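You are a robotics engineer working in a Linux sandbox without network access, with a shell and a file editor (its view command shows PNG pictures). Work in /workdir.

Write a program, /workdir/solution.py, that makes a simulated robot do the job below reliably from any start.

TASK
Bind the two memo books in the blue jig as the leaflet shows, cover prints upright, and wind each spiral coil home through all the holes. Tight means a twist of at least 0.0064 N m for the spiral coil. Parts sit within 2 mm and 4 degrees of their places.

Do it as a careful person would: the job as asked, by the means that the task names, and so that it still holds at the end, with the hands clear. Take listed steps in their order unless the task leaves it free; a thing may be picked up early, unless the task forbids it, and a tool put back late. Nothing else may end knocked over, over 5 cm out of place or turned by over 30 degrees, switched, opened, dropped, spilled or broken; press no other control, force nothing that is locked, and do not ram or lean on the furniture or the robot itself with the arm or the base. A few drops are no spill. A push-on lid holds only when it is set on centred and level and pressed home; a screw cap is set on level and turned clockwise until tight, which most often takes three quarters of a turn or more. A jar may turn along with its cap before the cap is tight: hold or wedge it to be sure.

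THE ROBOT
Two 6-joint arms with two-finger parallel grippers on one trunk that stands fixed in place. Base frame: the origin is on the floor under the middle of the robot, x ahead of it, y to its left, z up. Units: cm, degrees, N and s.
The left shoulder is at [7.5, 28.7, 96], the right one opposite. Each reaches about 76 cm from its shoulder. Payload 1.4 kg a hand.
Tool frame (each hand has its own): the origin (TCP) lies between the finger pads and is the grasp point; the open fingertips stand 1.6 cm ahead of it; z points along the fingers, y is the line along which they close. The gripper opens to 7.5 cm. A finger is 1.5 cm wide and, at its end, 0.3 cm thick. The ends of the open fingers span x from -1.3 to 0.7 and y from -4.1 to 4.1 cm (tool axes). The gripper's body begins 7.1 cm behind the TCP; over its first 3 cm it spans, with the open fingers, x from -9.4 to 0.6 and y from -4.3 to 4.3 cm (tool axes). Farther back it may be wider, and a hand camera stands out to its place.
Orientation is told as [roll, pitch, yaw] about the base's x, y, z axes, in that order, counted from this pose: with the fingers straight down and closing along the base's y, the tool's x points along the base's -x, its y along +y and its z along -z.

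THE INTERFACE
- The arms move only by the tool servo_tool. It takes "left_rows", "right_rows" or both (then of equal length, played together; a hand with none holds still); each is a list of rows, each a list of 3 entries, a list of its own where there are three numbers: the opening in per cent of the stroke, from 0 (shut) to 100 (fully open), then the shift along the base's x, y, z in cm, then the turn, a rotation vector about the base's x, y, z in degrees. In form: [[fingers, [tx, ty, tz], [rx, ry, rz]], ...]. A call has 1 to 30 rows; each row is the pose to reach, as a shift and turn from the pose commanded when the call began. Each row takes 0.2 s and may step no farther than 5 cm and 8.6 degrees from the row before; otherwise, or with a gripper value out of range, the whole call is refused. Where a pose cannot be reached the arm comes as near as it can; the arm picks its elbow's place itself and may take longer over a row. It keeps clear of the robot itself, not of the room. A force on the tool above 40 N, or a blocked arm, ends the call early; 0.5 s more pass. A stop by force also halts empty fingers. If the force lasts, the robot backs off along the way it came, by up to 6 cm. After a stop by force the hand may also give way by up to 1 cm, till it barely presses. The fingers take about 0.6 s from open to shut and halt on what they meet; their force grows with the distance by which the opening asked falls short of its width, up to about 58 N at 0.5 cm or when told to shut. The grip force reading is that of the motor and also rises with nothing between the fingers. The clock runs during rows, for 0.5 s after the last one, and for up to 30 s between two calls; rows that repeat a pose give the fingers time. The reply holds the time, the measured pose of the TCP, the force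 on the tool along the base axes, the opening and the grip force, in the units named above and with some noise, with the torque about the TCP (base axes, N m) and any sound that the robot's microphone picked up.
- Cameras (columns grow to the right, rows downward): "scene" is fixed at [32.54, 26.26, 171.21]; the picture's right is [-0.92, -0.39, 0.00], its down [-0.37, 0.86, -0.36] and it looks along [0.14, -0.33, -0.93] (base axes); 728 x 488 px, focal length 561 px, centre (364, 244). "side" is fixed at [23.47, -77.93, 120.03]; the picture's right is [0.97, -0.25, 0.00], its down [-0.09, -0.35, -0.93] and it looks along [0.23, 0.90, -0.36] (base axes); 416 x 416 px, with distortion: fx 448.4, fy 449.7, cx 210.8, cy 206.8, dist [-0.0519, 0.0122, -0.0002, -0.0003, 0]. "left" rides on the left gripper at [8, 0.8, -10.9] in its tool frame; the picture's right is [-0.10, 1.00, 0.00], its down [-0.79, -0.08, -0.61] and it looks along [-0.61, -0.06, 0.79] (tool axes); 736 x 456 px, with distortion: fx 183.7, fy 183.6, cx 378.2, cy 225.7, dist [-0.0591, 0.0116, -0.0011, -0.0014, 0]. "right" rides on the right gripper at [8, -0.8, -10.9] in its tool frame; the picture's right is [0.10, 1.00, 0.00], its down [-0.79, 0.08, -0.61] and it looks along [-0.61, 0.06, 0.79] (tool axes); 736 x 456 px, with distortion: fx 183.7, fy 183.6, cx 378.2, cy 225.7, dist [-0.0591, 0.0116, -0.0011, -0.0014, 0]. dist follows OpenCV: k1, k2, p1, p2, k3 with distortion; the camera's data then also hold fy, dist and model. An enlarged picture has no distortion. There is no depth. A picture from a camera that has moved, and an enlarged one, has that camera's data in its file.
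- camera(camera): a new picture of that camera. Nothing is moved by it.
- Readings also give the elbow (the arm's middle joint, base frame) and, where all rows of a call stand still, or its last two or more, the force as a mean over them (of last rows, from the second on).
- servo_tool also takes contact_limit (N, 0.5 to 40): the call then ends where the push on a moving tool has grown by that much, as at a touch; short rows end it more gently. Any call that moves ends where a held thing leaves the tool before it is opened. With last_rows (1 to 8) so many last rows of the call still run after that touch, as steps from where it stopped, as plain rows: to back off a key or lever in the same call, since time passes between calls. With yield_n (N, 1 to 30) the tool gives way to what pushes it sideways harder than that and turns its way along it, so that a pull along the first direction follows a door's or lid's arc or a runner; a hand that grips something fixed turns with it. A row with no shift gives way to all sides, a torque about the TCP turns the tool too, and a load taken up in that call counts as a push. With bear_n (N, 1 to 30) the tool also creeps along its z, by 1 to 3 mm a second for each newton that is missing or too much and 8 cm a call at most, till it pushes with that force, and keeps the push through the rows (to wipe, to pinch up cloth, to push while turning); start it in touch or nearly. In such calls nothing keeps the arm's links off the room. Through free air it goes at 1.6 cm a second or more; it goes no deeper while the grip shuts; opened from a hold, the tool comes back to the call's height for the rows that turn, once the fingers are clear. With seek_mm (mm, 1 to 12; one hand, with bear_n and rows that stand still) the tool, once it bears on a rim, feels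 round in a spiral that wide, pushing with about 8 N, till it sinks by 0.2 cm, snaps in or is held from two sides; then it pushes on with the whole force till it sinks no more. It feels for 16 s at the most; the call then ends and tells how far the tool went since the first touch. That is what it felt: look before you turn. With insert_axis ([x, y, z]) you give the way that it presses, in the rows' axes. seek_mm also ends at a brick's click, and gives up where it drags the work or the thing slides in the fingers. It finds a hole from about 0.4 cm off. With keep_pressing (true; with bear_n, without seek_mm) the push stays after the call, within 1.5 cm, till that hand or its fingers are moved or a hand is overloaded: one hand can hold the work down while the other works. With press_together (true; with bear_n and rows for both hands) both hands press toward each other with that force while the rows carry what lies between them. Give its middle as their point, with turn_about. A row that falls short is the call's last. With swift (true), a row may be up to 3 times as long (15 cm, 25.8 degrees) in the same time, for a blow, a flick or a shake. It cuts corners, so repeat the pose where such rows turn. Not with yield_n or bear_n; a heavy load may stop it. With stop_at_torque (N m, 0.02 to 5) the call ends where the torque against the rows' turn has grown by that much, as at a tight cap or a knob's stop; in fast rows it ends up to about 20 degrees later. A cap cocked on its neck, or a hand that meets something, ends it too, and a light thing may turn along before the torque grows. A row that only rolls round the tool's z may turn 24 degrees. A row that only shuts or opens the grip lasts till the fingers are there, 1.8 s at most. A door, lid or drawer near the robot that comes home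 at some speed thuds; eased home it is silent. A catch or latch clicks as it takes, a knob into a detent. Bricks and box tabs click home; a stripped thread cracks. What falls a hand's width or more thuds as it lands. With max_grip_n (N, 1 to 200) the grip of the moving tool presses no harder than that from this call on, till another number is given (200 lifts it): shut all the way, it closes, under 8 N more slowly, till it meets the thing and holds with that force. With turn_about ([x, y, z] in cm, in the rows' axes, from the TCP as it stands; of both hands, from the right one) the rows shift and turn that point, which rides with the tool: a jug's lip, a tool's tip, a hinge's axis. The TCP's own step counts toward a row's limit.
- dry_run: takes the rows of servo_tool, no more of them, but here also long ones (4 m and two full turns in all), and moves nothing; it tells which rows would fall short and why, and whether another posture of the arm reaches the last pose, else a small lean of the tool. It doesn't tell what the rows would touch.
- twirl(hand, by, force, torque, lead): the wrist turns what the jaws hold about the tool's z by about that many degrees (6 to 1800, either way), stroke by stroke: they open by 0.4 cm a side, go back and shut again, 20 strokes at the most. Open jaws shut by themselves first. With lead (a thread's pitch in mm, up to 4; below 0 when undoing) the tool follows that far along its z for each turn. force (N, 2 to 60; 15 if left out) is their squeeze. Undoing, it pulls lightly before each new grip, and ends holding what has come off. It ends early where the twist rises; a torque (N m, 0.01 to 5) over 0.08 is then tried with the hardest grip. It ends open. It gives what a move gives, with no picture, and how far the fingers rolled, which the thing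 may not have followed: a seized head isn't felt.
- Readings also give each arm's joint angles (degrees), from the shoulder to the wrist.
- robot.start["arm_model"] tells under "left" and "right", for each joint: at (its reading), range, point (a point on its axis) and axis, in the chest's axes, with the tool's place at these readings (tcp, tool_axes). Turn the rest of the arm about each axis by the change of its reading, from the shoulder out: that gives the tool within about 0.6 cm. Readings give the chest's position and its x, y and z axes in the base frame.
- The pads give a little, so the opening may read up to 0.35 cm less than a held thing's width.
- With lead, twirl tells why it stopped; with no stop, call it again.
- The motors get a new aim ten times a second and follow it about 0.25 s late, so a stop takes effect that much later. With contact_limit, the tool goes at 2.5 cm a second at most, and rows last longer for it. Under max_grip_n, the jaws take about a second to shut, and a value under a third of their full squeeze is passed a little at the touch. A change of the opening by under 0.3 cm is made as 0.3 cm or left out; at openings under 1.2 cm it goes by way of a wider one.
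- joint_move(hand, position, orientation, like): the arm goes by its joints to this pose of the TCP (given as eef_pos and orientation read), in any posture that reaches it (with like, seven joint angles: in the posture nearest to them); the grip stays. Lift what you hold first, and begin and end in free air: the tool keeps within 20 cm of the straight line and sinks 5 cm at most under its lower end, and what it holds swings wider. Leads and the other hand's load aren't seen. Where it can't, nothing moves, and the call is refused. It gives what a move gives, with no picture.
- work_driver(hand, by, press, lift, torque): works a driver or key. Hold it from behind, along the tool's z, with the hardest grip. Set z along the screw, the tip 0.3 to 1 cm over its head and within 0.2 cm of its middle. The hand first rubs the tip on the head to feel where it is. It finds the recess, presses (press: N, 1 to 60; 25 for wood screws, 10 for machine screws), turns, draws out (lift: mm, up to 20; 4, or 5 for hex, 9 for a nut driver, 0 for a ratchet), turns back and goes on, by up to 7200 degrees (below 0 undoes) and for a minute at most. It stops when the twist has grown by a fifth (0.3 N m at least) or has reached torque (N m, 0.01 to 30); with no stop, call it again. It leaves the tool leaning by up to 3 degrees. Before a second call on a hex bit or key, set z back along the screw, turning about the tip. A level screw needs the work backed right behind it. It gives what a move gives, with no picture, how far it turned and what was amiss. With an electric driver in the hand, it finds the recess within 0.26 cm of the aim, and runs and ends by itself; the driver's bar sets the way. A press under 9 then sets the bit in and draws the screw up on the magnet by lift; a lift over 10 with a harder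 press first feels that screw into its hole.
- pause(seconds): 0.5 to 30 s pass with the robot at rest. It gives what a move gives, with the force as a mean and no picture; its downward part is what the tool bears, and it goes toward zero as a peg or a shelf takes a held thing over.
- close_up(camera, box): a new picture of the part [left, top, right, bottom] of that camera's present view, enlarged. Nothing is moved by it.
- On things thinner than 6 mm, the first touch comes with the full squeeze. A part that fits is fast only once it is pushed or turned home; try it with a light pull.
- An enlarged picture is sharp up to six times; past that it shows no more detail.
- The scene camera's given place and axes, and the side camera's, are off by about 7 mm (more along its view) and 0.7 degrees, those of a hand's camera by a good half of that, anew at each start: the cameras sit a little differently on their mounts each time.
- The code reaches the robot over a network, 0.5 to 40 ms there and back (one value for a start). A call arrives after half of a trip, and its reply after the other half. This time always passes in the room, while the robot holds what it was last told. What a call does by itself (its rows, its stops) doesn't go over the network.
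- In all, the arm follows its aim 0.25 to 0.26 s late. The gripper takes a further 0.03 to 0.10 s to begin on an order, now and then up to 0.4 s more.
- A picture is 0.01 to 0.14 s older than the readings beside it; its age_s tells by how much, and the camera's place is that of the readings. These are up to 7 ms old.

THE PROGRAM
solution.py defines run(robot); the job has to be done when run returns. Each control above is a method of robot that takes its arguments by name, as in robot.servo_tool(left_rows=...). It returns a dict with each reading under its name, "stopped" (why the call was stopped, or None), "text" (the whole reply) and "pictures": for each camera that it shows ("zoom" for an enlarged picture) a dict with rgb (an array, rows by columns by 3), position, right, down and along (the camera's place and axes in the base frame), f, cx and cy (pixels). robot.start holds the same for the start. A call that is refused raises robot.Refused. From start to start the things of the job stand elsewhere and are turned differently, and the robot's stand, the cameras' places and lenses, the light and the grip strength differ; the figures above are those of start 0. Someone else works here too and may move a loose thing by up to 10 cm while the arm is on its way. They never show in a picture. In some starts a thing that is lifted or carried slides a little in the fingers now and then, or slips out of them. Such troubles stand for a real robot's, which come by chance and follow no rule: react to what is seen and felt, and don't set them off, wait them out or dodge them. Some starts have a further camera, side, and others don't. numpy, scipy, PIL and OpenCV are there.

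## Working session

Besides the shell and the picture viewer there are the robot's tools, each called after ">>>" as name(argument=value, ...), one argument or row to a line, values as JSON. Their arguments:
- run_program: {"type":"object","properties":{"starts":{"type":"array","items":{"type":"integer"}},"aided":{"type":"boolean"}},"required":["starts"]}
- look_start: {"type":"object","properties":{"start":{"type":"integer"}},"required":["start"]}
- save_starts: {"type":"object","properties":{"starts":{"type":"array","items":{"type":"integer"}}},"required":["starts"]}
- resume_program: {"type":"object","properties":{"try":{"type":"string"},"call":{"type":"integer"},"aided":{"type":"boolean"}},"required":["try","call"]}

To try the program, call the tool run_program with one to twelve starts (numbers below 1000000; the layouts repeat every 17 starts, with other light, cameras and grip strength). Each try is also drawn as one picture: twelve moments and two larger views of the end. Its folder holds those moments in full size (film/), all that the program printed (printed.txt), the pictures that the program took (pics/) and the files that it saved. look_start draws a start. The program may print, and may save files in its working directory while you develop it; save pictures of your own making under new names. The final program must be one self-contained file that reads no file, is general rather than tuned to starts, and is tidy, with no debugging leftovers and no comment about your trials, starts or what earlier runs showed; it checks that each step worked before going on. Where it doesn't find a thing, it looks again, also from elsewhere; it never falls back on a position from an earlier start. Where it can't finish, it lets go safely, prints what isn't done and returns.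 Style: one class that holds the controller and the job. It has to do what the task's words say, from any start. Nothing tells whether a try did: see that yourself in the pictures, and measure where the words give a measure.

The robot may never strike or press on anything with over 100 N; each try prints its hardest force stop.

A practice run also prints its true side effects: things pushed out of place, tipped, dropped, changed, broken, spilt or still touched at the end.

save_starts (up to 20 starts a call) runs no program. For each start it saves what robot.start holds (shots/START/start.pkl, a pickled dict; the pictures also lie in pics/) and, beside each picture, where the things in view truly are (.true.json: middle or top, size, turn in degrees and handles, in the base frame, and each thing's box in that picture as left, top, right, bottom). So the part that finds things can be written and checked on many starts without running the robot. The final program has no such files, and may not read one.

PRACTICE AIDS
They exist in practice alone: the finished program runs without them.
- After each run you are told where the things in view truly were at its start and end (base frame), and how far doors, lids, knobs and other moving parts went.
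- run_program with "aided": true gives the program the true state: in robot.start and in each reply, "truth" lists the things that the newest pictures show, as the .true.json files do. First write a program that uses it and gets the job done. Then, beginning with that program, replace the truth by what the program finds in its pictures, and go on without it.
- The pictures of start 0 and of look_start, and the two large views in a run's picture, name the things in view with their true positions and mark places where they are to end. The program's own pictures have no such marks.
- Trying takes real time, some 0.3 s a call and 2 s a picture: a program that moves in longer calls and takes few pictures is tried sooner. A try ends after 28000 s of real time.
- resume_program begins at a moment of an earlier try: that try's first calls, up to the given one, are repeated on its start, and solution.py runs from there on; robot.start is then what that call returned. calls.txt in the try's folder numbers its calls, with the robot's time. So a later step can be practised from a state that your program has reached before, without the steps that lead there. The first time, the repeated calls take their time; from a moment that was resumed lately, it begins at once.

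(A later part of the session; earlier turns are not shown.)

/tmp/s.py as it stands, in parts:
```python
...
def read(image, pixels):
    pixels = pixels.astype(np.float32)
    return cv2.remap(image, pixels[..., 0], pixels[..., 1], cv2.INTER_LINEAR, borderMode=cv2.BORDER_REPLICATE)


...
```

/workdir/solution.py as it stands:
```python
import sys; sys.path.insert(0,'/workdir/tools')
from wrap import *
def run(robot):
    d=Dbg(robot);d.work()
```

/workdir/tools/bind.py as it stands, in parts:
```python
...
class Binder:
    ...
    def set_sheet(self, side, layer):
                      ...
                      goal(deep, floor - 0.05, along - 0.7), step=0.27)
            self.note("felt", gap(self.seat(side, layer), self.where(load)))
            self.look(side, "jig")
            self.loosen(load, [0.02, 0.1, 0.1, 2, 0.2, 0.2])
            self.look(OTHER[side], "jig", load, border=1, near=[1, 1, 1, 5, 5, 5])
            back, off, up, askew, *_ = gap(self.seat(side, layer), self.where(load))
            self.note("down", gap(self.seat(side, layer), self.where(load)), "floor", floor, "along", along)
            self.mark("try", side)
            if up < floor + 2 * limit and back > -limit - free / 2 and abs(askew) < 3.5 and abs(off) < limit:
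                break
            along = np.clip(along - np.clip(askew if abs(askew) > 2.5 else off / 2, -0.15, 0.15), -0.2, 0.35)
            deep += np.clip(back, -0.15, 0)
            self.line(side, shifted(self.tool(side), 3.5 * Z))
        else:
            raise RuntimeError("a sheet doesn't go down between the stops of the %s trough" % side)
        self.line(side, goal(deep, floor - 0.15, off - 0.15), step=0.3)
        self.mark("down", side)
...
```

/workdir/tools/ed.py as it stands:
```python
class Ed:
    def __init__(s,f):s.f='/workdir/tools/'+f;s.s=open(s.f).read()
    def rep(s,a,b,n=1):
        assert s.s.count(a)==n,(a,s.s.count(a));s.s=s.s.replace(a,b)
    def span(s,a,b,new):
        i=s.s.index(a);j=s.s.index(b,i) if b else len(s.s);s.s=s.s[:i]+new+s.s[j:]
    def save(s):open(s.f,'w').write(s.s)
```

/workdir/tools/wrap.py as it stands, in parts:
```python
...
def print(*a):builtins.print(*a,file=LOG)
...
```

>>> run_program(
  starts=[410,411,412,413,414,415,416,419,420,421],
)

```text
start 410: the program ran to its end; ended at 1093 s after 571 calls; force stops 0; side effects: none; picture: runs/126_start410/film.png
truly, at the start (base frame, cm): back board middle [35.5, 33.0, 78.4], turned -87.0 degrees; squared block middle [31.9, 32.8, 78.4], turned -87.0 degrees; ruled block middle [28.3, 32.6, 78.4], turned -87.0 degrees; front cover middle [24.7, 32.4, 78.4], turned -87.0 degrees; back board middle [35.5, -7.5, 78.4], turned -71.0 degrees; squared block middle [32.1, -8.6, 78.4], turned -71.0 degrees; ruled block middle [28.7, -9.8, 78.4], turned -71.0 degrees; front cover middle [25.3, -11.0, 78.4], turned -71.0 degrees; spiral coil middle [26.1, 16.6, 80.1], turned -83.0 degrees; spiral coil middle [27.0, 8.7, 80.1], turned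 -83.0 degrees; sheet rack middle [30.1, 32.7, 75.3], turned -87.0 degrees; sheet rack middle [30.4, -9.2, 75.3], turned -71.0 degrees; peg board middle [26.6, 12.7, 76.1], turned -83.0 degrees; leaflet middle [67.2, 5.8, 87.3], turned -89.0 degrees; parts bin middle [7.0, 64.0, 109.3], turned 0.0 degrees
truly, at the end (base frame, cm): back board middle [47.4, 17.1, 79.3], turned -90.0 degrees; squared block middle [47.1, 17.0, 79.4], turned -90.0 degrees; ruled block middle [46.7, 17.0, 79.5], turned -90.0 degrees; front cover middle [46.4, 17.0, 79.6], turned -90.0 degrees; back board middle [47.4, 1.7, 79.3], turned -90.0 degrees; squared block middle [47.1, 1.6, 79.4], turned -90.0 degrees; ruled block middle [46.7, 1.6, 79.5], turned -90.0 degrees; front cover middle [46.4, 1.7, 79.6], turned -90.0 degrees; spiral coil middle [47.3, 23.3, 81.0], turned 10.0 degrees; spiral coil middle [47.3, 8.0, 81.0], turned -10.0 degrees; sheet rack middle [30.0, -9.4, 75.3], turned -73.0 degrees; sheet rack middle [30.1, 32.7, 75.3], turned -86.0 degrees; peg board middle [26.7, 12.4, 76.1], turned -84.0 degrees; leaflet middle [67.2, 5.8, 87.3], turned -89.0 degrees
Both books are bound.

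start 411: the program ran to its end; ended at 1035 s after 534 calls; force stops 0; side effects: none; picture: runs/126_start411/film.png
truly, at the start (base frame, cm): back board middle [43.8, 23.6, 78.4], turned -103.0 degrees; squared block middle [40.3, 24.5, 78.4], turned -103.0 degrees; ruled block middle [36.8, 25.3, 78.4], turned -103.0 degrees; front cover middle [33.3, 26.1, 78.4], turned -103.0 degrees; back board middle [45.8, -8.8, 78.4], turned -63.0 degrees; squared block middle [42.6, -10.5, 78.4], turned -63.0 degrees; ruled block middle [39.4, -12.1, 78.4], turned -63.0 degrees; front cover middle [36.2, -13.8, 78.4], turned -63.0 degrees; spiral coil middle [36.0, 10.2, 80.1], turned -119.0 degrees; spiral coil middle [32.2, 3.2, 80.1], turned -119.0 degrees; sheet rack middle [38.5, 24.8, 75.3], turned -103.0 degrees; peg board middle [34.1, 6.7, 76.1], turned -119.0 degrees; type galley middle [41.5, -65.5, 74.4], turned -90.0 degrees; sheet rack middle [41.0, -11.3, 75.3], turned -63.0 degrees; leaflet middle [70.2, 13.4, 87.3], turned -89.0 degrees; parts bin middle [12.0, 64.0, 109.3], turned 0.0 degrees
truly, at the end (base frame, cm): back board middle [52.3, 17.0, 79.4], turned -90.0 degrees; squared block middle [52.1, 17.0, 79.4], turned -90.0 degrees; ruled block middle [51.7, 17.0, 79.5], turned -90.0 degrees; front cover middle [51.4, 17.0, 79.6], turned -90.0 degrees; back board middle [52.4, 1.6, 79.3], turned -90.0 degrees; squared block middle [52.1, 1.6, 79.4], turned -90.0 degrees; ruled block middle [51.7, 1.6, 79.5], turned -90.0 degrees; front cover middle [51.4, 1.7, 79.6], turned -90.0 degrees; spiral coil middle [52.3, 23.3, 81.0], turned -105.0 degrees; spiral coil middle [52.3, 8.0, 81.0], turned -74.0 degrees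; sheet rack middle [38.3, 24.9, 75.3], turned -103.0 degrees; sheet rack middle [41.1, -11.3, 75.3], turned -63.0 degrees; peg board middle [34.2, 6.5, 76.1], turned -119.0 degrees; leaflet middle [70.2, 13.4, 87.3], turned -89.0 degrees; parts bin middle [12.0, 64.0, 109.3], turned 0.0 degrees
Both books are bound.

start 412: the program ran to its end; ended at 1105 s after 560 calls; force stops 0; side effects: none; picture: runs/126_start412/film.png
truly, at the start (base frame, cm): back board middle [49.7, 32.0, 78.4], turned -87.0 degrees; squared block middle [46.1, 31.8, 78.4], turned -87.0 degrees; ruled block middle [42.5, 31.6, 78.4], turned -87.0 degrees; front cover middle [38.9, 31.4, 78.4], turned -87.0 degrees; back board middle [56.1, -10.0, 78.4], turned -80.0 degrees; squared block middle [52.5, -10.7, 78.4], turned -80.0 degrees; ruled block middle [49.0, -11.3, 78.4], turned -80.0 degrees; front cover middle [45.5, -12.0, 78.4], turned -80.0 degrees; spiral coil middle [44.6, 11.0, 80.1], turned -98.0 degrees; spiral coil middle [43.5, 3.1, 80.1], turned -98.0 degrees; sheet rack middle [44.3, 31.7, 75.3], turned -87.0 degrees; peg board middle [44.0, 7.0, 76.1], turned -98.0 degrees; type galley middle [51.5, -65.5, 74.4], turned -90.0 degrees; parts bin middle [22.0, 64.0, 109.3], turned 0.0 degrees; sheet rack middle [50.8, -11.0, 75.3], turned -80.0 degrees
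truly, at the end (base frame, cm): back board middle [62.4, 17.1, 79.3], turned -90.0 degrees; squared block middle [62.1, 17.0, 79.4], turned -90.0 degrees; ruled block middle [61.7, 17.0, 79.5], turned -90.0 degrees; front cover middle [61.4, 17.0, 79.6], turned -90.0 degrees; back board middle [62.4, 1.7, 79.3], turned -90.0 degrees; squared block middle [62.1, 1.6, 79.4], turned -90.0 degrees; ruled block middle [61.7, 1.6, 79.5], turned -90.0 degrees; front cover middle [61.4, 1.7, 79.6], turned -90.0 degrees; spiral coil middle [62.3, 23.4, 81.0], turned -97.0 degrees; spiral coil middle [62.3, 8.0, 81.0], turned -99.0 degrees; sheet rack middle [44.4, 31.7, 75.3], turned -87.0 degrees; sheet rack middle [50.6, -11.1, 75.3], turned -81.0 degrees; peg board middle [44.1, 7.1, 76.1], turned -98.0 degrees; leaflet middle [78.2, 13.5, 87.3], turned -78.0 degrees; parts bin middle [22.0, 64.0, 109.3], turned 0.0 degrees
Both books are bound.

start 413: the program ran to its end; ended at 1003 s after 523 calls; force stops 0; side effects: none; picture: runs/126_start413/film.png
truly, at the start (base frame, cm): back board middle [39.0, 19.5, 78.4], turned -77.0 degrees; squared block middle [35.5, 18.7, 78.4], turned -77.0 degrees; ruled block middle [32.0, 17.8, 78.4], turned -77.0 degrees; front cover middle [28.4, 17.0, 78.4], turned -77.0 degrees; back board middle [39.1, -16.3, 78.4], turned -82.0 degrees; squared block middle [35.5, -16.8, 78.4], turned -82.0 degrees; ruled block middle [32.0, -17.3, 78.4], turned -82.0 degrees; front cover middle [28.4, -17.8, 78.4], turned -82.0 degrees; spiral coil middle [41.0, 4.0, 80.1], turned -84.0 degrees; spiral coil middle [41.8, -4.0, 80.1], turned -84.0 degrees; sheet rack middle [33.7, 18.2, 75.3], turned -77.0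 degrees; peg board middle [41.4, 0.0, 76.1], turned -84.0 degrees; sheet rack middle [33.8, -17.1, 75.3], turned -82.0 degrees; leaflet middle [66.7, 9.0, 87.3], turned -90.0 degrees; type galley middle [41.5, -75.5, 74.4], turned -90.0 degrees
truly, at the end (base frame, cm): back board middle [52.4, 7.1, 79.3], turned -90.0 degrees; squared block middle [52.1, 7.0, 79.4], turned -90.0 degrees; ruled block middle [51.7, 7.0, 79.5], turned -90.0 degrees; front cover middle [51.4, 7.0, 79.6], turned -90.0 degrees; back board middle [52.4, -8.3, 79.3], turned -90.0 degrees; squared block middle [52.1, -8.4, 79.4], turned -90.0 degrees; ruled block middle [51.7, -8.4, 79.5], turned -90.0 degrees; front cover middle [51.4, -8.4, 79.6], turned -90.0 degrees; spiral coil middle [52.3, 13.3, 81.0], turned -79.0 degrees; spiral coil middle [52.3, -2.1, 81.0], turned -82.0 degrees; sheet rack middle [33.4, 18.1, 75.3], turned -76.0 degrees; sheet rack middle [33.7, -17.1, 75.3], turned -82.0 degrees; peg board middle [41.5, -0.2, 76.1], turned -84.0 degrees; leaflet middle [66.7, 9.0, 87.3], turned -90.0 degrees; parts bin middle [12.0, 54.0, 109.3], turned 0.0 degrees
Both books are bound.

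start 414: the program ran to its end; ended at 1033 s after 540 calls; force stops 0; side effects: none; picture: runs/126_start414/film.png
truly, at the start (base frame, cm): back board middle [56.7, 32.7, 78.4], turned -63.0 degrees; squared block middle [53.5, 31.1, 78.4], turned -63.0 degrees; ruled block middle [50.2, 29.5, 78.4], turned -63.0 degrees; front cover middle [47.0, 27.9, 78.4], turned -63.0 degrees; back board middle [48.7, -17.4, 78.4], turned -100.0 degrees; squared block middle [45.1, -16.8, 78.4], turned -100.0 degrees; ruled block middle [41.6, -16.2, 78.4], turned -100.0 degrees; front cover middle [38.0, -15.5, 78.4], turned -100.0 degrees; spiral coil middle [41.5, 6.8, 80.1], turned -56.0 degrees; spiral coil middle [46.0, 0.1, 80.1], turned -56.0 degrees; sheet rack middle [43.3, -16.5, 75.3], turned -100.0 degrees; peg board middle [43.8, 3.5, 76.1], turned -56.0 degrees; sheet rack middle [51.9, 30.3, 75.3], turned -63.0 degrees; parts bin middle [17.0, 59.0, 109.3], turned 0.0 degrees
truly, at the end (base frame, cm): back board middle [57.3, 12.1, 79.3], turned -90.0 degrees; squared block middle [57.1, 12.0, 79.4], turned -90.0 degrees; ruled block middle [56.7, 12.0, 79.5], turned -90.0 degrees; front cover middle [56.4, 12.0, 79.6], turned -90.0 degrees; back board middle [57.4, -3.3, 79.3], turned -90.0 degrees; squared block middle [57.1, -3.4, 79.4], turned -90.0 degrees; ruled block middle [56.7, -3.4, 79.5], turned -90.0 degrees; front cover middle [56.4, -3.3, 79.6], turned -90.0 degrees; spiral coil middle [57.3, 18.3, 81.0], turned -55.0 degrees; spiral coil middle [57.3, 3.0, 81.0], turned -69.0 degrees; sheet rack middle [42.9, -16.4, 75.3], turned -100.0 degrees; peg board middle [43.7, 3.7, 76.1], turned -56.0 degrees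; sheet rack middle [51.5, 30.1, 75.3], turned -63.0 degrees; parts bin middle [17.0, 59.0, 109.3], turned 0.0 degrees
Both books are bound.

start 415: the program ran to its end; ended at 1042 s after 520 calls; force stops 0; side effects: none; picture: runs/126_start415/film.png
truly, at the start (base frame, cm): back board middle [39.8, 31.9, 78.4], turned -101.0 degrees; squared block middle [36.3, 32.5, 78.4], turned -101.0 degrees; ruled block middle [32.7, 33.2, 78.4], turned -101.0 degrees; front cover middle [29.2, 33.9, 78.4], turned -101.0 degrees; back board middle [36.3, -14.9, 78.4], turned -126.0 degrees; squared block middle [33.4, -12.7, 78.4], turned -126.0 degrees; ruled block middle [30.5, -10.6, 78.4], turned -126.0 degrees; front cover middle [27.7, -8.5, 78.4], turned -126.0 degrees; spiral coil middle [35.3, 15.7, 80.1], turned -100.0 degrees; spiral coil middle [33.9, 7.8, 80.1], turned -100.0 degrees; sheet rack middle [32.0, -11.7, 75.3], turned -126.0 degrees; sheet rack middle [34.5, 32.9, 75.3], turned -101.0 degrees; peg board middle [34.6, 11.7, 76.1], turned -100.0 degrees; leaflet middle [67.1, 14.2, 87.3], turned -92.0 degrees
truly, at the end (base frame, cm): back board middle [47.4, 17.1, 79.3], turned -90.0 degrees; squared block middle [47.1, 17.0, 79.4], turned -90.0 degrees; ruled block middle [46.7, 17.0, 79.5], turned -90.0 degrees; front cover middle [46.4, 17.0, 79.6], turned -90.0 degrees; back board middle [47.4, 1.7, 79.3], turned -90.0 degrees; squared block middle [47.1, 1.6, 79.4], turned -90.0 degrees; ruled block middle [46.7, 1.6, 79.5], turned -90.0 degrees; front cover middle [46.4, 1.7, 79.6], turned -90.0 degrees; spiral coil middle [47.3, 23.3, 81.0], turned -72.0 degrees; spiral coil middle [47.3, 8.0, 81.0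], turned -50.0 degrees; sheet rack middle [32.1, -11.8, 75.3], turned -126.0 degrees; sheet rack middle [34.5, 32.9, 75.3], turned -102.0 degrees; peg board middle [34.9, 11.6, 76.1], turned -100.0 degrees; leaflet middle [67.1, 14.2, 87.3], turned -92.0 degrees
Both books are bound.

start 416: the program ran to its end; ended at 1041 s after 530 calls; force stops 0; side effects: none; picture: runs/126_start416/film.png
truly, at the start (base frame, cm): back board middle [58.6, 36.7, 78.4], turned -86.0 degrees; squared block middle [55.0, 36.4, 78.4], turned -86.0 degrees; ruled block middle [51.4, 36.2, 78.4], turned -86.0 degrees; front cover middle [47.8, 35.9, 78.4], turned -86.0 degrees; back board middle [48.5, -6.2, 78.4], turned -89.0 degrees; squared block middle [44.9, -6.3, 78.4], turned -89.0 degrees; ruled block middle [41.3, -6.3, 78.4], turned -89.0 degrees; front cover middle [37.7, -6.4, 78.4], turned -89.0 degrees; spiral coil middle [47.9, 16.4, 80.1], turned -87.0 degrees; spiral coil middle [48.3, 8.4, 80.1], turned -87.0 degrees; sheet rack middle [43.1, -6.3, 75.3], turned -89.0 degrees; peg board middle [48.1, 12.4, 76.1], turned -87.0 degrees; sheet rack middle [53.2, 36.3, 75.3], turned -86.0 degrees
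truly, at the end (base frame, cm): back board middle [57.4, 17.1, 79.3], turned -90.0 degrees; squared block middle [57.1, 17.0, 79.4], turned -90.0 degrees; ruled block middle [56.7, 17.0, 79.5], turned -90.0 degrees; front cover middle [56.4, 17.0, 79.6], turned -90.0 degrees; back board middle [57.4, 1.7, 79.3], turned -90.0 degrees; squared block middle [57.1, 1.6, 79.4], turned -90.0 degrees; ruled block middle [56.7, 1.6, 79.5], turned -90.0 degrees; front cover middle [56.4, 1.6, 79.6], turned -90.0 degrees; spiral coil middle [57.3, 23.3, 81.0], turned -87.0 degrees; spiral coil middle [57.3, 8.0, 81.0], turned -87.0 degrees; sheet rack middle [43.0, -6.3, 75.3], turned -89.0 degrees; peg board middle [48.2, 12.4, 76.1], turned -87.0 degrees; sheet rack middle [53.4, 36.3, 75.3], turned -86.0 degrees; parts bin middle [17.0, 64.0, 109.3], turned 0.0 degrees; leaflet middle [74.9, 3.9, 87.3], turned -84.0 degrees
Both books are bound.

start 419: the program ran to its end; ended at 1060 s after 551 calls; force stops 0; side effects: none; picture: runs/126_start419/film.png
truly, at the start (base frame, cm): back board middle [46.8, 29.7, 78.4], turned -74.0 degrees; squared block middle [43.4, 28.7, 78.4], turned -74.0 degrees; ruled block middle [39.9, 27.7, 78.4], turned -74.0 degrees; front cover middle [36.5, 26.7, 78.4], turned -74.0 degrees; back board middle [44.5, -18.5, 78.4], turned -99.0 degrees; squared block middle [40.9, -18.0, 78.4], turned -99.0 degrees; ruled block middle [37.4, -17.4, 78.4], turned -99.0 degrees; front cover middle [33.8, -16.9, 78.4], turned -99.0 degrees; spiral coil middle [38.1, 1.9, 80.1], turned -127.0 degrees; spiral coil middle [33.3, -4.5, 80.1], turned -127.0 degrees; peg board middle [35.7, -1.3, 76.1], turned -127.0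 degrees; sheet rack middle [41.7, 28.1, 75.3], turned -74.0 degrees; sheet rack middle [39.2, -17.7, 75.3], turned -99.0 degrees
truly, at the end (base frame, cm): back board middle [52.4, 12.1, 79.3], turned -90.0 degrees; squared block middle [52.1, 12.0, 79.4], turned -90.0 degrees; ruled block middle [51.7, 12.0, 79.5], turned -90.0 degrees; front cover middle [51.4, 12.0, 79.6], turned -90.0 degrees; back board middle [52.4, -3.3, 79.3], turned -90.0 degrees; squared block middle [52.1, -3.4, 79.4], turned -90.0 degrees; ruled block middle [51.7, -3.4, 79.5], turned -90.0 degrees; front cover middle [51.4, -3.4, 79.6], turned -90.0 degrees; spiral coil middle [52.3, 18.3, 81.0], turned -109.0 degrees; spiral coil middle [52.3, 3.0, 81.0], turned -80.0 degrees; sheet rack middle [39.1, -17.7, 75.3], turned -99.0 degrees; sheet rack middle [41.7, 28.2, 75.3], turned -73.0 degrees; peg board middle [35.8, -1.3, 76.1], turned -128.0 degrees; leaflet middle [71.5, -5.3, 87.3], turned -87.0 degrees; parts bin middle [12.0, 59.0, 109.3], turned 0.0 degrees
Both books are bound.

start 420: the program ran to its end; ended at 1062 s after 530 calls; force stops 0; side effects: none; picture: runs/126_start420/film.png
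truly, at the start (base frame, cm): back board middle [39.5, 26.6, 78.4], turned -96.0 degrees; squared block middle [35.9, 27.0, 78.4], turned -96.0 degrees; ruled block middle [32.3, 27.4, 78.4], turned -96.0 degrees; front cover middle [28.7, 27.7, 78.4], turned -96.0 degrees; back board middle [39.7, -26.0, 78.4], turned -100.0 degrees; squared block middle [36.2, -25.4, 78.4], turned -100.0 degrees; ruled block middle [32.6, -24.8, 78.4], turned -100.0 degrees; front cover middle [29.1, -24.2, 78.4], turned -100.0 degrees; spiral coil middle [36.0, -4.1, 80.1], turned -67.0 degrees; spiral coil middle [39.2, -11.4, 80.1], turned -67.0 degrees; peg board middle [37.6, -7.7, 76.1], turned -67.0 degrees; sheet rack middle [34.4, -25.1, 75.3], turned -100.0 degrees; sheet rack middle [34.1, 27.2, 75.3], turned -96.0 degrees; leaflet middle [64.6, 7.6, 87.3], turned -97.0 degrees
truly, at the end (base frame, cm): back board middle [47.4, 7.1, 79.3], turned -90.0 degrees; squared block middle [47.1, 7.0, 79.4], turned -90.0 degrees; ruled block middle [46.7, 7.0, 79.5], turned -90.0 degrees; front cover middle [46.4, 7.0, 79.6], turned -90.0 degrees; back board middle [47.4, -8.3, 79.3], turned -90.0 degrees; squared block middle [47.1, -8.4, 79.4], turned -90.0 degrees; ruled block middle [46.7, -8.4, 79.5], turned -90.0 degrees; front cover middle [46.4, -8.4, 79.6], turned -90.0 degrees; spiral coil middle [47.3, 13.3, 81.0], turned -49.0 degrees; spiral coil middle [47.3, -2.0, 81.0], turned -77.0 degrees; sheet rack middle [34.4, -25.1, 75.3], turned -100.0 degrees; peg board middle [37.7, -7.8, 76.1], turned -66.0 degrees; sheet rack middle [34.2, 27.1, 75.3], turned -95.0 degrees; leaflet middle [64.6, 7.6, 87.3], turned -97.0 degrees
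Both books are bound.

start 421: the program ran to its end; ended at 1215 s after 657 calls; force stops 0; side effects: none; picture: runs/126_start421/film.png
truly, at the start (base frame, cm): back board middle [48.3, 37.4, 78.4], turned -104.0 degrees; squared block middle [44.8, 38.3, 78.4], turned -104.0 degrees; ruled block middle [41.3, 39.2, 78.4], turned -104.0 degrees; front cover middle [37.8, 40.1, 78.4], turned -104.0 degrees; back board middle [44.2, -0.1, 78.4], turned -88.0 degrees; squared block middle [40.6, -0.3, 78.4], turned -88.0 degrees; ruled block middle [37.0, -0.4, 78.4], turned -88.0 degrees; front cover middle [33.4, -0.5, 78.4], turned -88.0 degrees; spiral coil middle [39.4, 21.9, 80.1], turned -105.0 degrees; spiral coil middle [37.4, 14.2, 80.1], turned -105.0 degrees; sheet rack middle [43.1, 38.7, 75.3], turned -104.0 degrees; peg board middle [38.4, 18.1, 76.1], turned -105.0 degrees; type galley middle [41.5, -60.5, 74.4], turned -90.0 degrees; sheet rack middle [38.8, -0.4, 75.3], turned -88.0 degrees
truly, at the end (base frame, cm): back board middle [52.4, 22.1, 79.3], turned -90.0 degrees; squared block middle [52.1, 22.0, 79.4], turned -90.0 degrees; ruled block middle [51.7, 22.0, 79.5], turned -90.0 degrees; front cover middle [51.4, 22.0, 79.6], turned -90.0 degrees; back board middle [52.4, 6.7, 79.3], turned -90.0 degrees; squared block middle [52.1, 6.6, 79.4], turned -90.0 degrees; ruled block middle [51.7, 6.6, 79.5], turned -90.0 degrees; front cover middle [51.4, 6.6, 79.6], turned -90.0 degrees; spiral coil middle [52.3, 28.3, 81.0], turned -106.0 degrees; spiral coil middle [52.3, 13.0, 81.0], turned -104.0 degrees; sheet rack middle [38.8, -0.4, 75.3], turned -88.0 degrees; sheet rack middle [42.8, 38.8,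 75.3], turned -104.0 degrees; peg board middle [38.5, 18.0, 76.1], turned -105.0 degrees; parts bin middle [12.0, 69.0, 109.3], turned 0.0 degrees
call 319 TROUBLE a sheet doesn't go down between the stops of the left trough
Setback: a sheet doesn't go down between the stops of the left trough.
Both books are bound.
```

```bash
cd /workdir; python3 tools/summ.py 126 | cut -c1-200 | grep -v "^    bad"; awk '/step laying the cover of the left/,/step laying the cover of the right/' runs/126_start421/log.txt | grep "down\|felt\|==\|load\|TROUBLE\|error" | cut -c1-150 | head -70
```

```text
126_start410 downs 8 errors 8 second 3 rakes [[7], [15, 5, 3, 3]] edges [[0.12, 0.1, 0.94], [0.16, 0.12, 0.28, 0.08, 0.0, 0.62]] wind [(8, 7.08), (8, 7.08)] 
126_start411 downs 8 errors 8 second 1 rakes [[11], [5]] edges [[0.2, 0.16, 1.1], [0.14, 0.2, 1.02]] wind [(8, 7.13), (8, 7.13)] 
126_start412 downs 8 errors 8 second 0 rakes [[9], [5]] edges [[0.02, 0.06, 0.94], [0.12, 0.06, 0.94]] wind [(8, 7.13), (9, 7.15)] 
126_start413 downs 8 errors 8 second 0 rakes [[9], [7]] edges [[0.12, 0.16, 0.98], [0.12, 0.14, 1.14]] wind [(8, 7.08), (8, 7.11)] 
126_start414 downs 8 errors 8 second 0 rakes [[9], [5]] edges [[0.24, 0.14, 1.32], [0.24, 0.18, 0.94]] wind [(8, 7.13), (8, 7.11)] 
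126_start415 downs 8 errors 8 second 0 rakes [[7], [13]] edges [[0.14, 0.18, 0.98], [0.18, 0.16, 1.1]] wind [(8, 7.11), (9, 7.08)] 
126_start416 downs 8 errors 8 second 0 rakes [[7], [5]] edges [[0.22, 0.06, 1.06], [0.16, 0.1, 1.04]] wind [(8, 7.08), (8, 7.11)] 
126_start419 downs 8 errors 8 second 0 rakes [[5], [15, 5]] edges [[0.1, 0.16, 0.98], [0.14, 0.02, -0.22, 0.88]] wind [(8, 7.11), (9, 7.13)] 
126_start420 downs 8 errors 8 second 0 rakes [[13], [5, 9]] edges [[0.14, 0.18, 0.94], [0.12, 0.08, 0.06, 1.32]] wind [(8, 7.11), (8, 7.11)] 
126_start421 downs 15 errors 8 second 0 rakes [[15, 9], [5]] edges [[0.14, 0.14, 0.22, 0.84], [0.06, 0.22, 1.06]] wind [(8, 7.08), (9, 7.06)] 
        TROUBLE a sheet doesn't go down between the stops of the left trough
== step laying the cover of the left book call 250 t=410.7
== closing left call 257 t=426.0
== lifted left call 259 t=430.6
   fit110 r left load [ 0.02  0.1  -0.04  0.16  0.24 -0.01] sd [0.75 1.14 1.17 1.94 1.33 1.38] share 1.00 surprise 0 
   fit112 r left load [ 0.07  0.04 -0.04  0.17 -0.12  0.05] sd [0.15 0.22 0.24 0.39 0.31 0.27] share 0.94 surprise 0 
   fit114 l left load [-0.16 -0.26  0.27 -0.52  0.9  -0.25] sd [0.09 0.62 2.64 3.26 0.46 0.42] share 0.77 surprise 15 
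== over left call 267 t=438.9
   felt [ -0.21  -0.34   0.74   0.35 -28.66  -0.06]
   fit117 r left load [-0.02  0.05 -0.01  0.35  0.08 -0.19] sd [1.53 2.36 2.17 3.21 2.4  2.78] share 0.86 surprise 1 
   down [ -0.24  -0.21   0.74   0.6  -28.6   -0.07] floor 0.62 along 0.05
== try left call 274 t=447.5
   fit120 r left load [ 0.   -0.02 -0.02 -0.28 -0.02  0.05] sd [0.8  1.23 1.24 2.02 1.37 1.47] share 1.00 surprise 0 
   fit122 r left load [ 0.01  0.    0.   -0.23  0.04  0.04] sd [0.23 0.35 0.38 0.62 0.47 0.42] share 0.93 surprise 0 
   fit124 l left load [-0.03  0.05 -0.07  0.08  0.23 -0.13] sd [0.05 0.55 2.66 2.95 0.52 0.44] share 0.79 surprise 3 
== over left call 283 t=455.7
   felt [ -0.26   0.14   1.75   2.12 -28.87  -0.55]
   fit127 r left load [ 0.01  0.02  0.03  0.58  0.05 -0.38] sd [0.81 1.25 1.61 2.7  2.11 1.54] share 0.94 surprise 2 
   down [ -0.25   0.33   1.78   2.81 -28.86  -0.44] floor 0.62 along 0.15
== try left call 290 t=464.6
   fit130 r left load [-0.01 -0.05  0.04 -0.36 -0.06  0.19] sd [0.79 1.2  1.22 2.   1.4  1.45] share 1.00 surprise 0 
   fit132 r left load [-0.03  0.03 -0.   -0.1  -0.04  0.1 ] sd [0.23 0.35 0.39 0.63 0.48 0.43] share 0.94 surprise 0 
   fit134 l left load [-0.02 -0.06  0.04 -0.13  0.21 -0.23] sd [0.05 0.64 2.81 4.06 0.52 0.53] share 0.72 surprise 1 
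== over left call 299 t=472.7
   felt [ -0.31   0.03   1.71   2.69 -28.65  -0.75]
   fit137 r left load [ 0.01  0.01  0.02  0.86  0.05 -0.39] sd [0.8  1.25 1.62 2.74 2.2  1.56] share 0.95 surprise 2 
   down [ -0.32   0.12   1.75   3.54 -28.64  -0.71] floor 0.62 along 0.0
== try left call 304 t=479.3
   fit140 r left load [-0.01 -0.09  0.06 -0.67 -0.08  0.26] sd [0.8  1.21 1.22 1.99 1.4  1.48] share 1.00 surprise 1 
   fit142 r left load [-0.05  0.08 -0.01 -0.11  0.01  0.13] sd [0.49 0.75 0.85 1.39 1.04 0.92] share 0.95 surprise 1 
   fit144 l left load [ 0.06  0.03 -0.11  0.21 -0.43  0.23] sd [0.05 0.17 0.77 2.51 0.23 0.41] share 0.82 surprise 3 
== over left call 313 t=487.5
   felt [ -0.27  -0.41   0.77   0.42 -27.51  -0.13]
   fit147 r left load [ 0.01 -0.04 -0.01  0.58  0.05 -0.23] sd [1.56 2.31 2.11 3.19 2.48 2.85] share 0.92 surprise 1 
   down [ -0.25  -0.29   0.78   1.02 -27.48  -0.03] floor 0.62 along -0.15
== try left call 318 t=494.3
   TROUBLE a sheet doesn't go down between the stops of the left trough
   fit150 r left load [-0.01  0.04 -0.04 -0.34  0.04  0.12] sd [0.27 0.41 0.41 0.68 0.5  0.5 ] share 0.93 surprise 0 
   fit152 r left load [-0.02  0.09  0.02 -0.1   0.02  0.12] sd [0.23 0.35 0.39 0.63 0.49 0.43] share 0.95 surprise 1 
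   fit154 l left load [ 0.03 -0.01 -0.05  0.16 -0.12  0.17] sd [0.05 0.24 0.92 3.68 0.23 0.41] share 0.83 surprise 1 
== over left call 332 t=515.8
   felt [ -0.25  -0.04   1.69   2.18 -29.15  -0.42]
   fit157 r left load [-0.    0.02  0.03  0.89  0.03 -0.39] sd [0.8  1.24 1.6  2.7  2.16 1.54] share 0.95 surprise 2 
   down [ -0.24   0.18   1.74   3.14 -29.16  -0.31] floor 0.62 along 0.05
== try left call 337 t=522.2
   fit160 r left load [-0.   -0.05 -0.02 -0.51  0.05  0.22] sd [0.26 0.39 0.39 0.65 0.49 0.49] share 0.93 surprise 0 
   fit162 r left load [ 0.06  0.04  0.08 -0.16  0.07  0.12] sd [0.24 0.35 0.4  0.65 0.5  0.44] share 0.95 surprise 1 
   fit164 l left load [-0.04 -0.03  0.02 -0.12  0.34 -0.12] sd [0.05 0.54 2.59 2.93 0.5  0.42] share 0.70 surprise 2 
== over left call 346 t=530.1
   felt [ -0.26  -0.32   0.9    0.81 -28.21   0.06]
   fit167 r left load [-0.01  0.04  0.01  0.17  0.02 -0.2 ] sd [1.56 2.31 2.15 3.22 2.5  2.84] share 0.91 surprise 1 
   down [ -0.29  -0.21   0.81   1.06 -28.11   0.04] floor 0.62 along -0.1
== try left call 351 t=536.7
   fit170 r left load [-0.01 -0.11  0.05 -0.   -0.09  0.02] sd [0.18 0.27 0.26 0.45 0.35 0.33] share 0.93 surprise 0 
   fit172 r left load [ 0.01  0.03  0.04 -0.01 -0.11 -0.03] sd [0.23 0.35 0.39 0.63 0.49 0.43] share 0.95 surprise 0 
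   fit174 l left load [ 0.03 -0.07  0.05 -0.13 -0.24  0.16] sd [0.05 0.16 0.75 2.35 0.21 0.42] share 0.93 surprise 3 
== over left call 360 t=544.8
   felt [ -0.31   0.05   1.79   2.43 -28.44  -0.64]
   fit177 r left load [-0.02  0.06 -0.01  0.85  0.13 -0.34] sd [0.81 1.25 1.58 2.67 2.15 1.56] share 0.95 surprise 3 
   down [ -0.3    0.22   1.77   3.35 -28.41  -0.63] floor 0.62 along 0.0
== try left call 366 t=552.7
   fit180 r left load [-0.01 -0.04 -0.01 -0.49  0.01  0.3 ] sd [0.19 0.28 0.28 0.47 0.37 0.35] share 0.93 surprise 1 
   fit182 r left load [-0.03  0.04 -0.01  0.03  0.08  0.09] sd [0.25 0.38 0.42 0.69 0.53 0.47] share 0.95 surprise 0 
   fit184 l left load [ 0.06 -0.01 -0.06  0.13 -0.42  0.09] sd [0.05 0.18 0.8  2.8  0.23 0.41] share 0.83 surprise 4 
== over left call 375 t=560.6
   felt [ -0.21  -0.37   0.79   0.39 -27.4   -0.06]
   fit187 r left load [-0.02  0.02 -0.09  0.9  -0.03 -0.26] sd [1.48 2.17 2.07 1.27 1.09 2.72] share 0.92 surprise 2 
   down [ -0.19  -0.19   0.68   1.27 -27.38   0.07] floor 0.62 along -0.15
== try left call 380 t=567.6
== down left call 381 t=569.4
== laid left call 383 t=575.7
```

```bash
cd /workdir; python3 - <<'E'
import glob,re,numpy as np
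R=[]
for f in sorted(glob.glob('runs/1[012]*_start*/log.txt')):
    L=open(f).read().split('\n');pend=None
    for i,l in enumerate(L):
        m=re.match(r'\s+down \[(.*)\] floor (\S+) along (\S+)',l)
        if m:
            v=np.array(m[1].split(),float);acc=i+2<len(L) and any(x.startswith('== down') for x in L[i+1:i+5])
            err=next((x for x in L[i:] if x.startswith('   error')),'') if acc else ''
            R.append((f.split('/')[1],v,float(m[2]),float(m[3]),acc,err))
print(len(R))
D=[r for r in R if r[1][2]<r[2]+.35]
off=np.array([r[1][1] for r in D]);print('down',len(D),np.percentile(off,[0,1,5,50,95,99,100]))
for r in D:
    if abs(r[1][1])>.14 or not r[4]:print(r[0],r[1][:4],r[2],r[3],r[4],r[5][8:])
print('not down')
for r in R:
    if r[1][2]>=r[2]+.35 and r[0]>'111':print(r[0],r[1][:4],r[2],r[3],r[4],r[5][8:])
E
```

```text
298
down 290 [-0.29   -0.1922 -0.07    0.01    0.08    0.1211  1.71  ]
112_start301 [ 0.18  0.9  -0.85  2.06] 0.6 0.05 False 
112_start301 [ 0.09  1.71  0.63 -1.37] 0.6 -0.1 False 
126_start421 [-0.24 -0.21  0.74  0.6 ] 0.62 0.05 False 
126_start421 [-0.25 -0.29  0.78  1.02] 0.62 -0.15 False 
126_start421 [-0.29 -0.21  0.81  1.06] 0.62 -0.1 False 
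126_start421 [-0.19 -0.19  0.68  1.27] 0.62 -0.15 True  left 3 [ 0.1  -0.07 -0.03]
not down
112_start301 [ 0.07 -0.34  0.86  4.13] 0.19 0.05 False 
112_start301 [-0.01 -0.02  0.97  4.45] 0.19 0.2 False 
112_start301 [ 0.16 -0.1   1.21  4.48] 0.19 0.21 False 
112_start301 [0.2  0.01 1.31 4.22] 0.19 0.26 False 
126_start421 [-0.25  0.33  1.78  2.81] 0.62 0.15 False 
126_start421 [-0.32  0.12  1.75  3.54] 0.62 0.0 False 
126_start421 [-0.24  0.18  1.74  3.14] 0.62 0.05 False 
126_start421 [-0.3   0.22  1.77  3.35] 0.62 0.0 False 
```

```bash
cd /workdir/tools; python3 - <<'E'
from ed import Ed
e=Ed('bind.py')
e.rep("and abs(askew) < 3.5 and abs(off) < limit:","and abs(askew) < 3.5 and -2 * limit < off < limit:")
e.save()
E
cp bind.py bind_v17.py; python3 build.py; cd ..; awk 'length>120{print FNR": "length}' solution.py; python3 - <<'E'
import ast,builtins
src=open('/workdir/solution.py').read();T=ast.parse(src)
for f in ast.walk(T):
    if isinstance(f,ast.FunctionDef):
        st={n.id for n in ast.walk(f) if isinstance(n,ast.Name) and isinstance(n.ctx,ast.Store)}|{a.arg for a in f.args.args}
        ld={n.id for n in ast.walk(f) if isinstance(n,ast.Name) and isinstance(n.ctx,ast.Load)}
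        if st-ld-{'_','self'}:print('unused',f.name,st-ld)
names={n.id for n in ast.walk(T) if isinstance(n,ast.Name) and isinstance(n.ctx,ast.Load)}|{n.attr for n in ast.walk(T) if isinstance(n,ast.Attribute)}
for n in ast.walk(T):
    if isinstance(n,ast.FunctionDef) and n.name not in names:print('never used',n.name)
for n in T.body:
    if isinstance(n,ast.Assign):
        for t in ast.walk(n.targets[0]):
            if isinstance(t,ast.Name) and t.id not in names:print('never used',t.id)
print([n.name for n in T.body if isinstance(n,ast.ClassDef)])
E
grep -n "open(\|pickle\|truth\|tools" solution.py; grep -n "#" solution.py | grep -v -- "-----" | cut -c1-8,50-130; diff tools/solution_096.py solution.py | grep -c '^[<>]'; sed -n '/def touch_top/,/# ---.* the coils/p' solution.py
```

```text
1564 lines
never used __init__
['Binder']
6:from itertools import product
225:                                            # printed lines are no edges
227:    (change * hue).sum(2, keepdims=True), axis=2)      # hue counts twice
232:    2) / view.level) / 0.12, 0, 1)         # too dark to show a colour
297:LEANes by which the jig's back walls lean
322:THICboard, squared block, ruled block, cover
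356:MOUT a coil's axis meets the top of a book, in the cover's axes
438:STRE   # the elbow keeps well clear of its stretched pose
485:DEAD 0.68, 0.6])    # degrees; the shoulder's is per cm of the hand's reach
486:PLAY0.07])          # how far a link may trail its motor
489:PAD_                # by how much less than its thickness a held sheet may read
491:HOME                # how far down a coil's tip goes from the top of its book
492:HOVE                # where a coil's tip waits, from the mouth of its book
494:FURN in (                                  # in the jig's axes
495:                                           # table
496:     ((4.5, 0), (24, 27), (40, 0))],       # leaflet
627:            # an arm may creep on, and a picture comes without readings
776:            # from now on a waiting hand keeps farther aside
1240:    carry(T, -22 * Z)[1])                 # the wrist, toward the other arm
165
    def touch_top(self, side, along, opening, behind):
        """Set the rear fingertip down on top of a book, behind its front sheet's middle; gives its tilt and height."""
        layer, corner = self.laid[side] - 1, np.array([0.49, 0, 1.6])
        hardship = self.hardship(side, opening, ["jig", side + " sheet", OTHER[side] + " hand"])

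        def at(up, tilt, lean):
            axes = turn(Y * tilt) @ leaning(-90 * OUTWARD[side], lean)
            return self.fingertip(side, layer, axes, opening / 2, -behind, along, 7.6 + up) @ pose(-corner * X)

        def penalty(*slant):
            return hardship([at(0, *slant), at(3.2, *slant), shifted(at(0, *slant), (-2, 0, 6))])

        _, *slant = cheapest([(abs(tilt + 10) / 8 + abs(lean - 28) / 25, tilt, lean)
                              for tilt, lean in product((-10, -14, -18, -22, -26), (45, 36, 28, 20, 10, 0))], penalty)
        self.stand_by(side)
        self.grip(side, opening)
        self.travel(side, at(3.2, *slant))
        self.look(side, "jig")
        self.line(side, at(2.3, *slant), step=0.4)
        self.home_in(side, at(2.1, *slant), corner)
        self.line(side, at(-0.4, *slant), step=0.25)
        short = carry(self.tool(side), corner) - carry(at(0, *slant), corner)
        return slant[0], short @ self.trough(side)[:3, 2]

    def reseat_sheet(self, side, low, high):
        """Take a front sheet out again by the strip of it that stands above the others, or push a slight one down."""
        layer, along = self.laid[side] - 1, 4.8 * np.clip((high - low) / 0.3, -1, 1)
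        slight, upward = max(low, high) < 0.35, self.trough(side)[:3, 2]
        tilt, short = self.touch_top(side, along, *((0, 0) if slight else (1.6, THICK[layer] / 2 + 0.35)))
        if slight or short > max(low, high) - 0.2:
            return self.line(side, shifted(self.tool(side), 3.5 * upward), step=0.4)
        strip = pose((0, along, 7.6))
        sheet = self.seat(side, layer) @ pose(Z * (low + high) / 2, turn(X * np.degrees((high - low) / 12.7)))
        held = squared_up(inverse(self.tool(side)) @ sheet @ strip) @ inverse(strip)
        self.grip(side, 0, 25)
        if self.pinches(side, layer):
            self.line(side, shifted(self.tool(side), upward), step=0.25)
        if not self.pinches(side, layer):
            raise RuntimeError("the %s hand has missed the edge of its sheet" % side)
        self.things.pop(side + " sheet", None)
        self.laid[side] = layer
        self.expect_sheet(side, layer, held, tilt)
        free = self.seat(side, layer) @ pose(1.8 * Z, turn(Y * (tilt - LEAN))) @ inverse(held)
        self.line(side, free, shifted(free, (-0.3, 0, 3)), step=0.4)

    def sheet_error(self, side, book):
        """How far the front sheet of a book is from its seat: along the trough, and upward at its two ends."""
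        name, layer = book + " sheet", self.laid[book] - 1
        seat = inverse(self.where("jig")) @ self.seat(book, layer) @ pose((-0.04, -0.03, 0.04), turn(Y * 0.6))
        view = self.picture(side, carry(self.trough(book), box((-2, 1), (-2, 15), (-2, 10))), 1)
        self.spot(view, "jig")
        self.expect(name, solid(sheet_parts(book, layer), 0.06, True), seat, [0.06, 0.5, 0.4, 3, 0.7, 0.3], "jig")
        if not self.spot(view, name, least=0.5):
            return None
        ends = carry(inverse(self.where("jig") @ seat) @ self.where(name), [(0, -6.35, 0), (0, 6.35, 0)])
        return (ends[:, 1].mean(), *ends[:, 2]) if ends[:, 2].min() > -0.3 else None

    def lay(self, side, layer):
        """Bring a sheet from its rack to its seat."""
        def seated(error, limit):
            return error and -0.22 < error[0] < limit + 0.04 and max(error[1:]) < limit

        for limit in (0.2, 0.22, 0.24, 0.26):
            if self.laid[side] == layer:
                if side + " load" not in self.things:
                    self.fetch_sheet(side, layer)
                self.set_sheet(side, layer)
            self.press_sheet(side, layer)
            self.stand_by(side)
            error = self.sheet_error(side, side)
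            if seated(error, limit):
                return
            self.watch(side, carry(self.seat(side, layer), 4 * Z), 36)
            second = self.sheet_error(side, side) or error or self.sheet_error(OTHER[side], side)
            if seated(second, limit):
                return
            if second is None:
                break
            _, low, high = error or second
            if limit < max(low, high) < 1.6:
                self.reseat_sheet(side, low, high)
        raise RuntimeError("a sheet of the %s book isn't in its seat" % side)

    # ------------------------------------------------------------ the coils
```

```bash
cd /workdir; cp solution.py tools/solution_127.py; md5sum solution.py
```

```text
ff8ffdc452dfd45262cc756091d61154  solution.py
```

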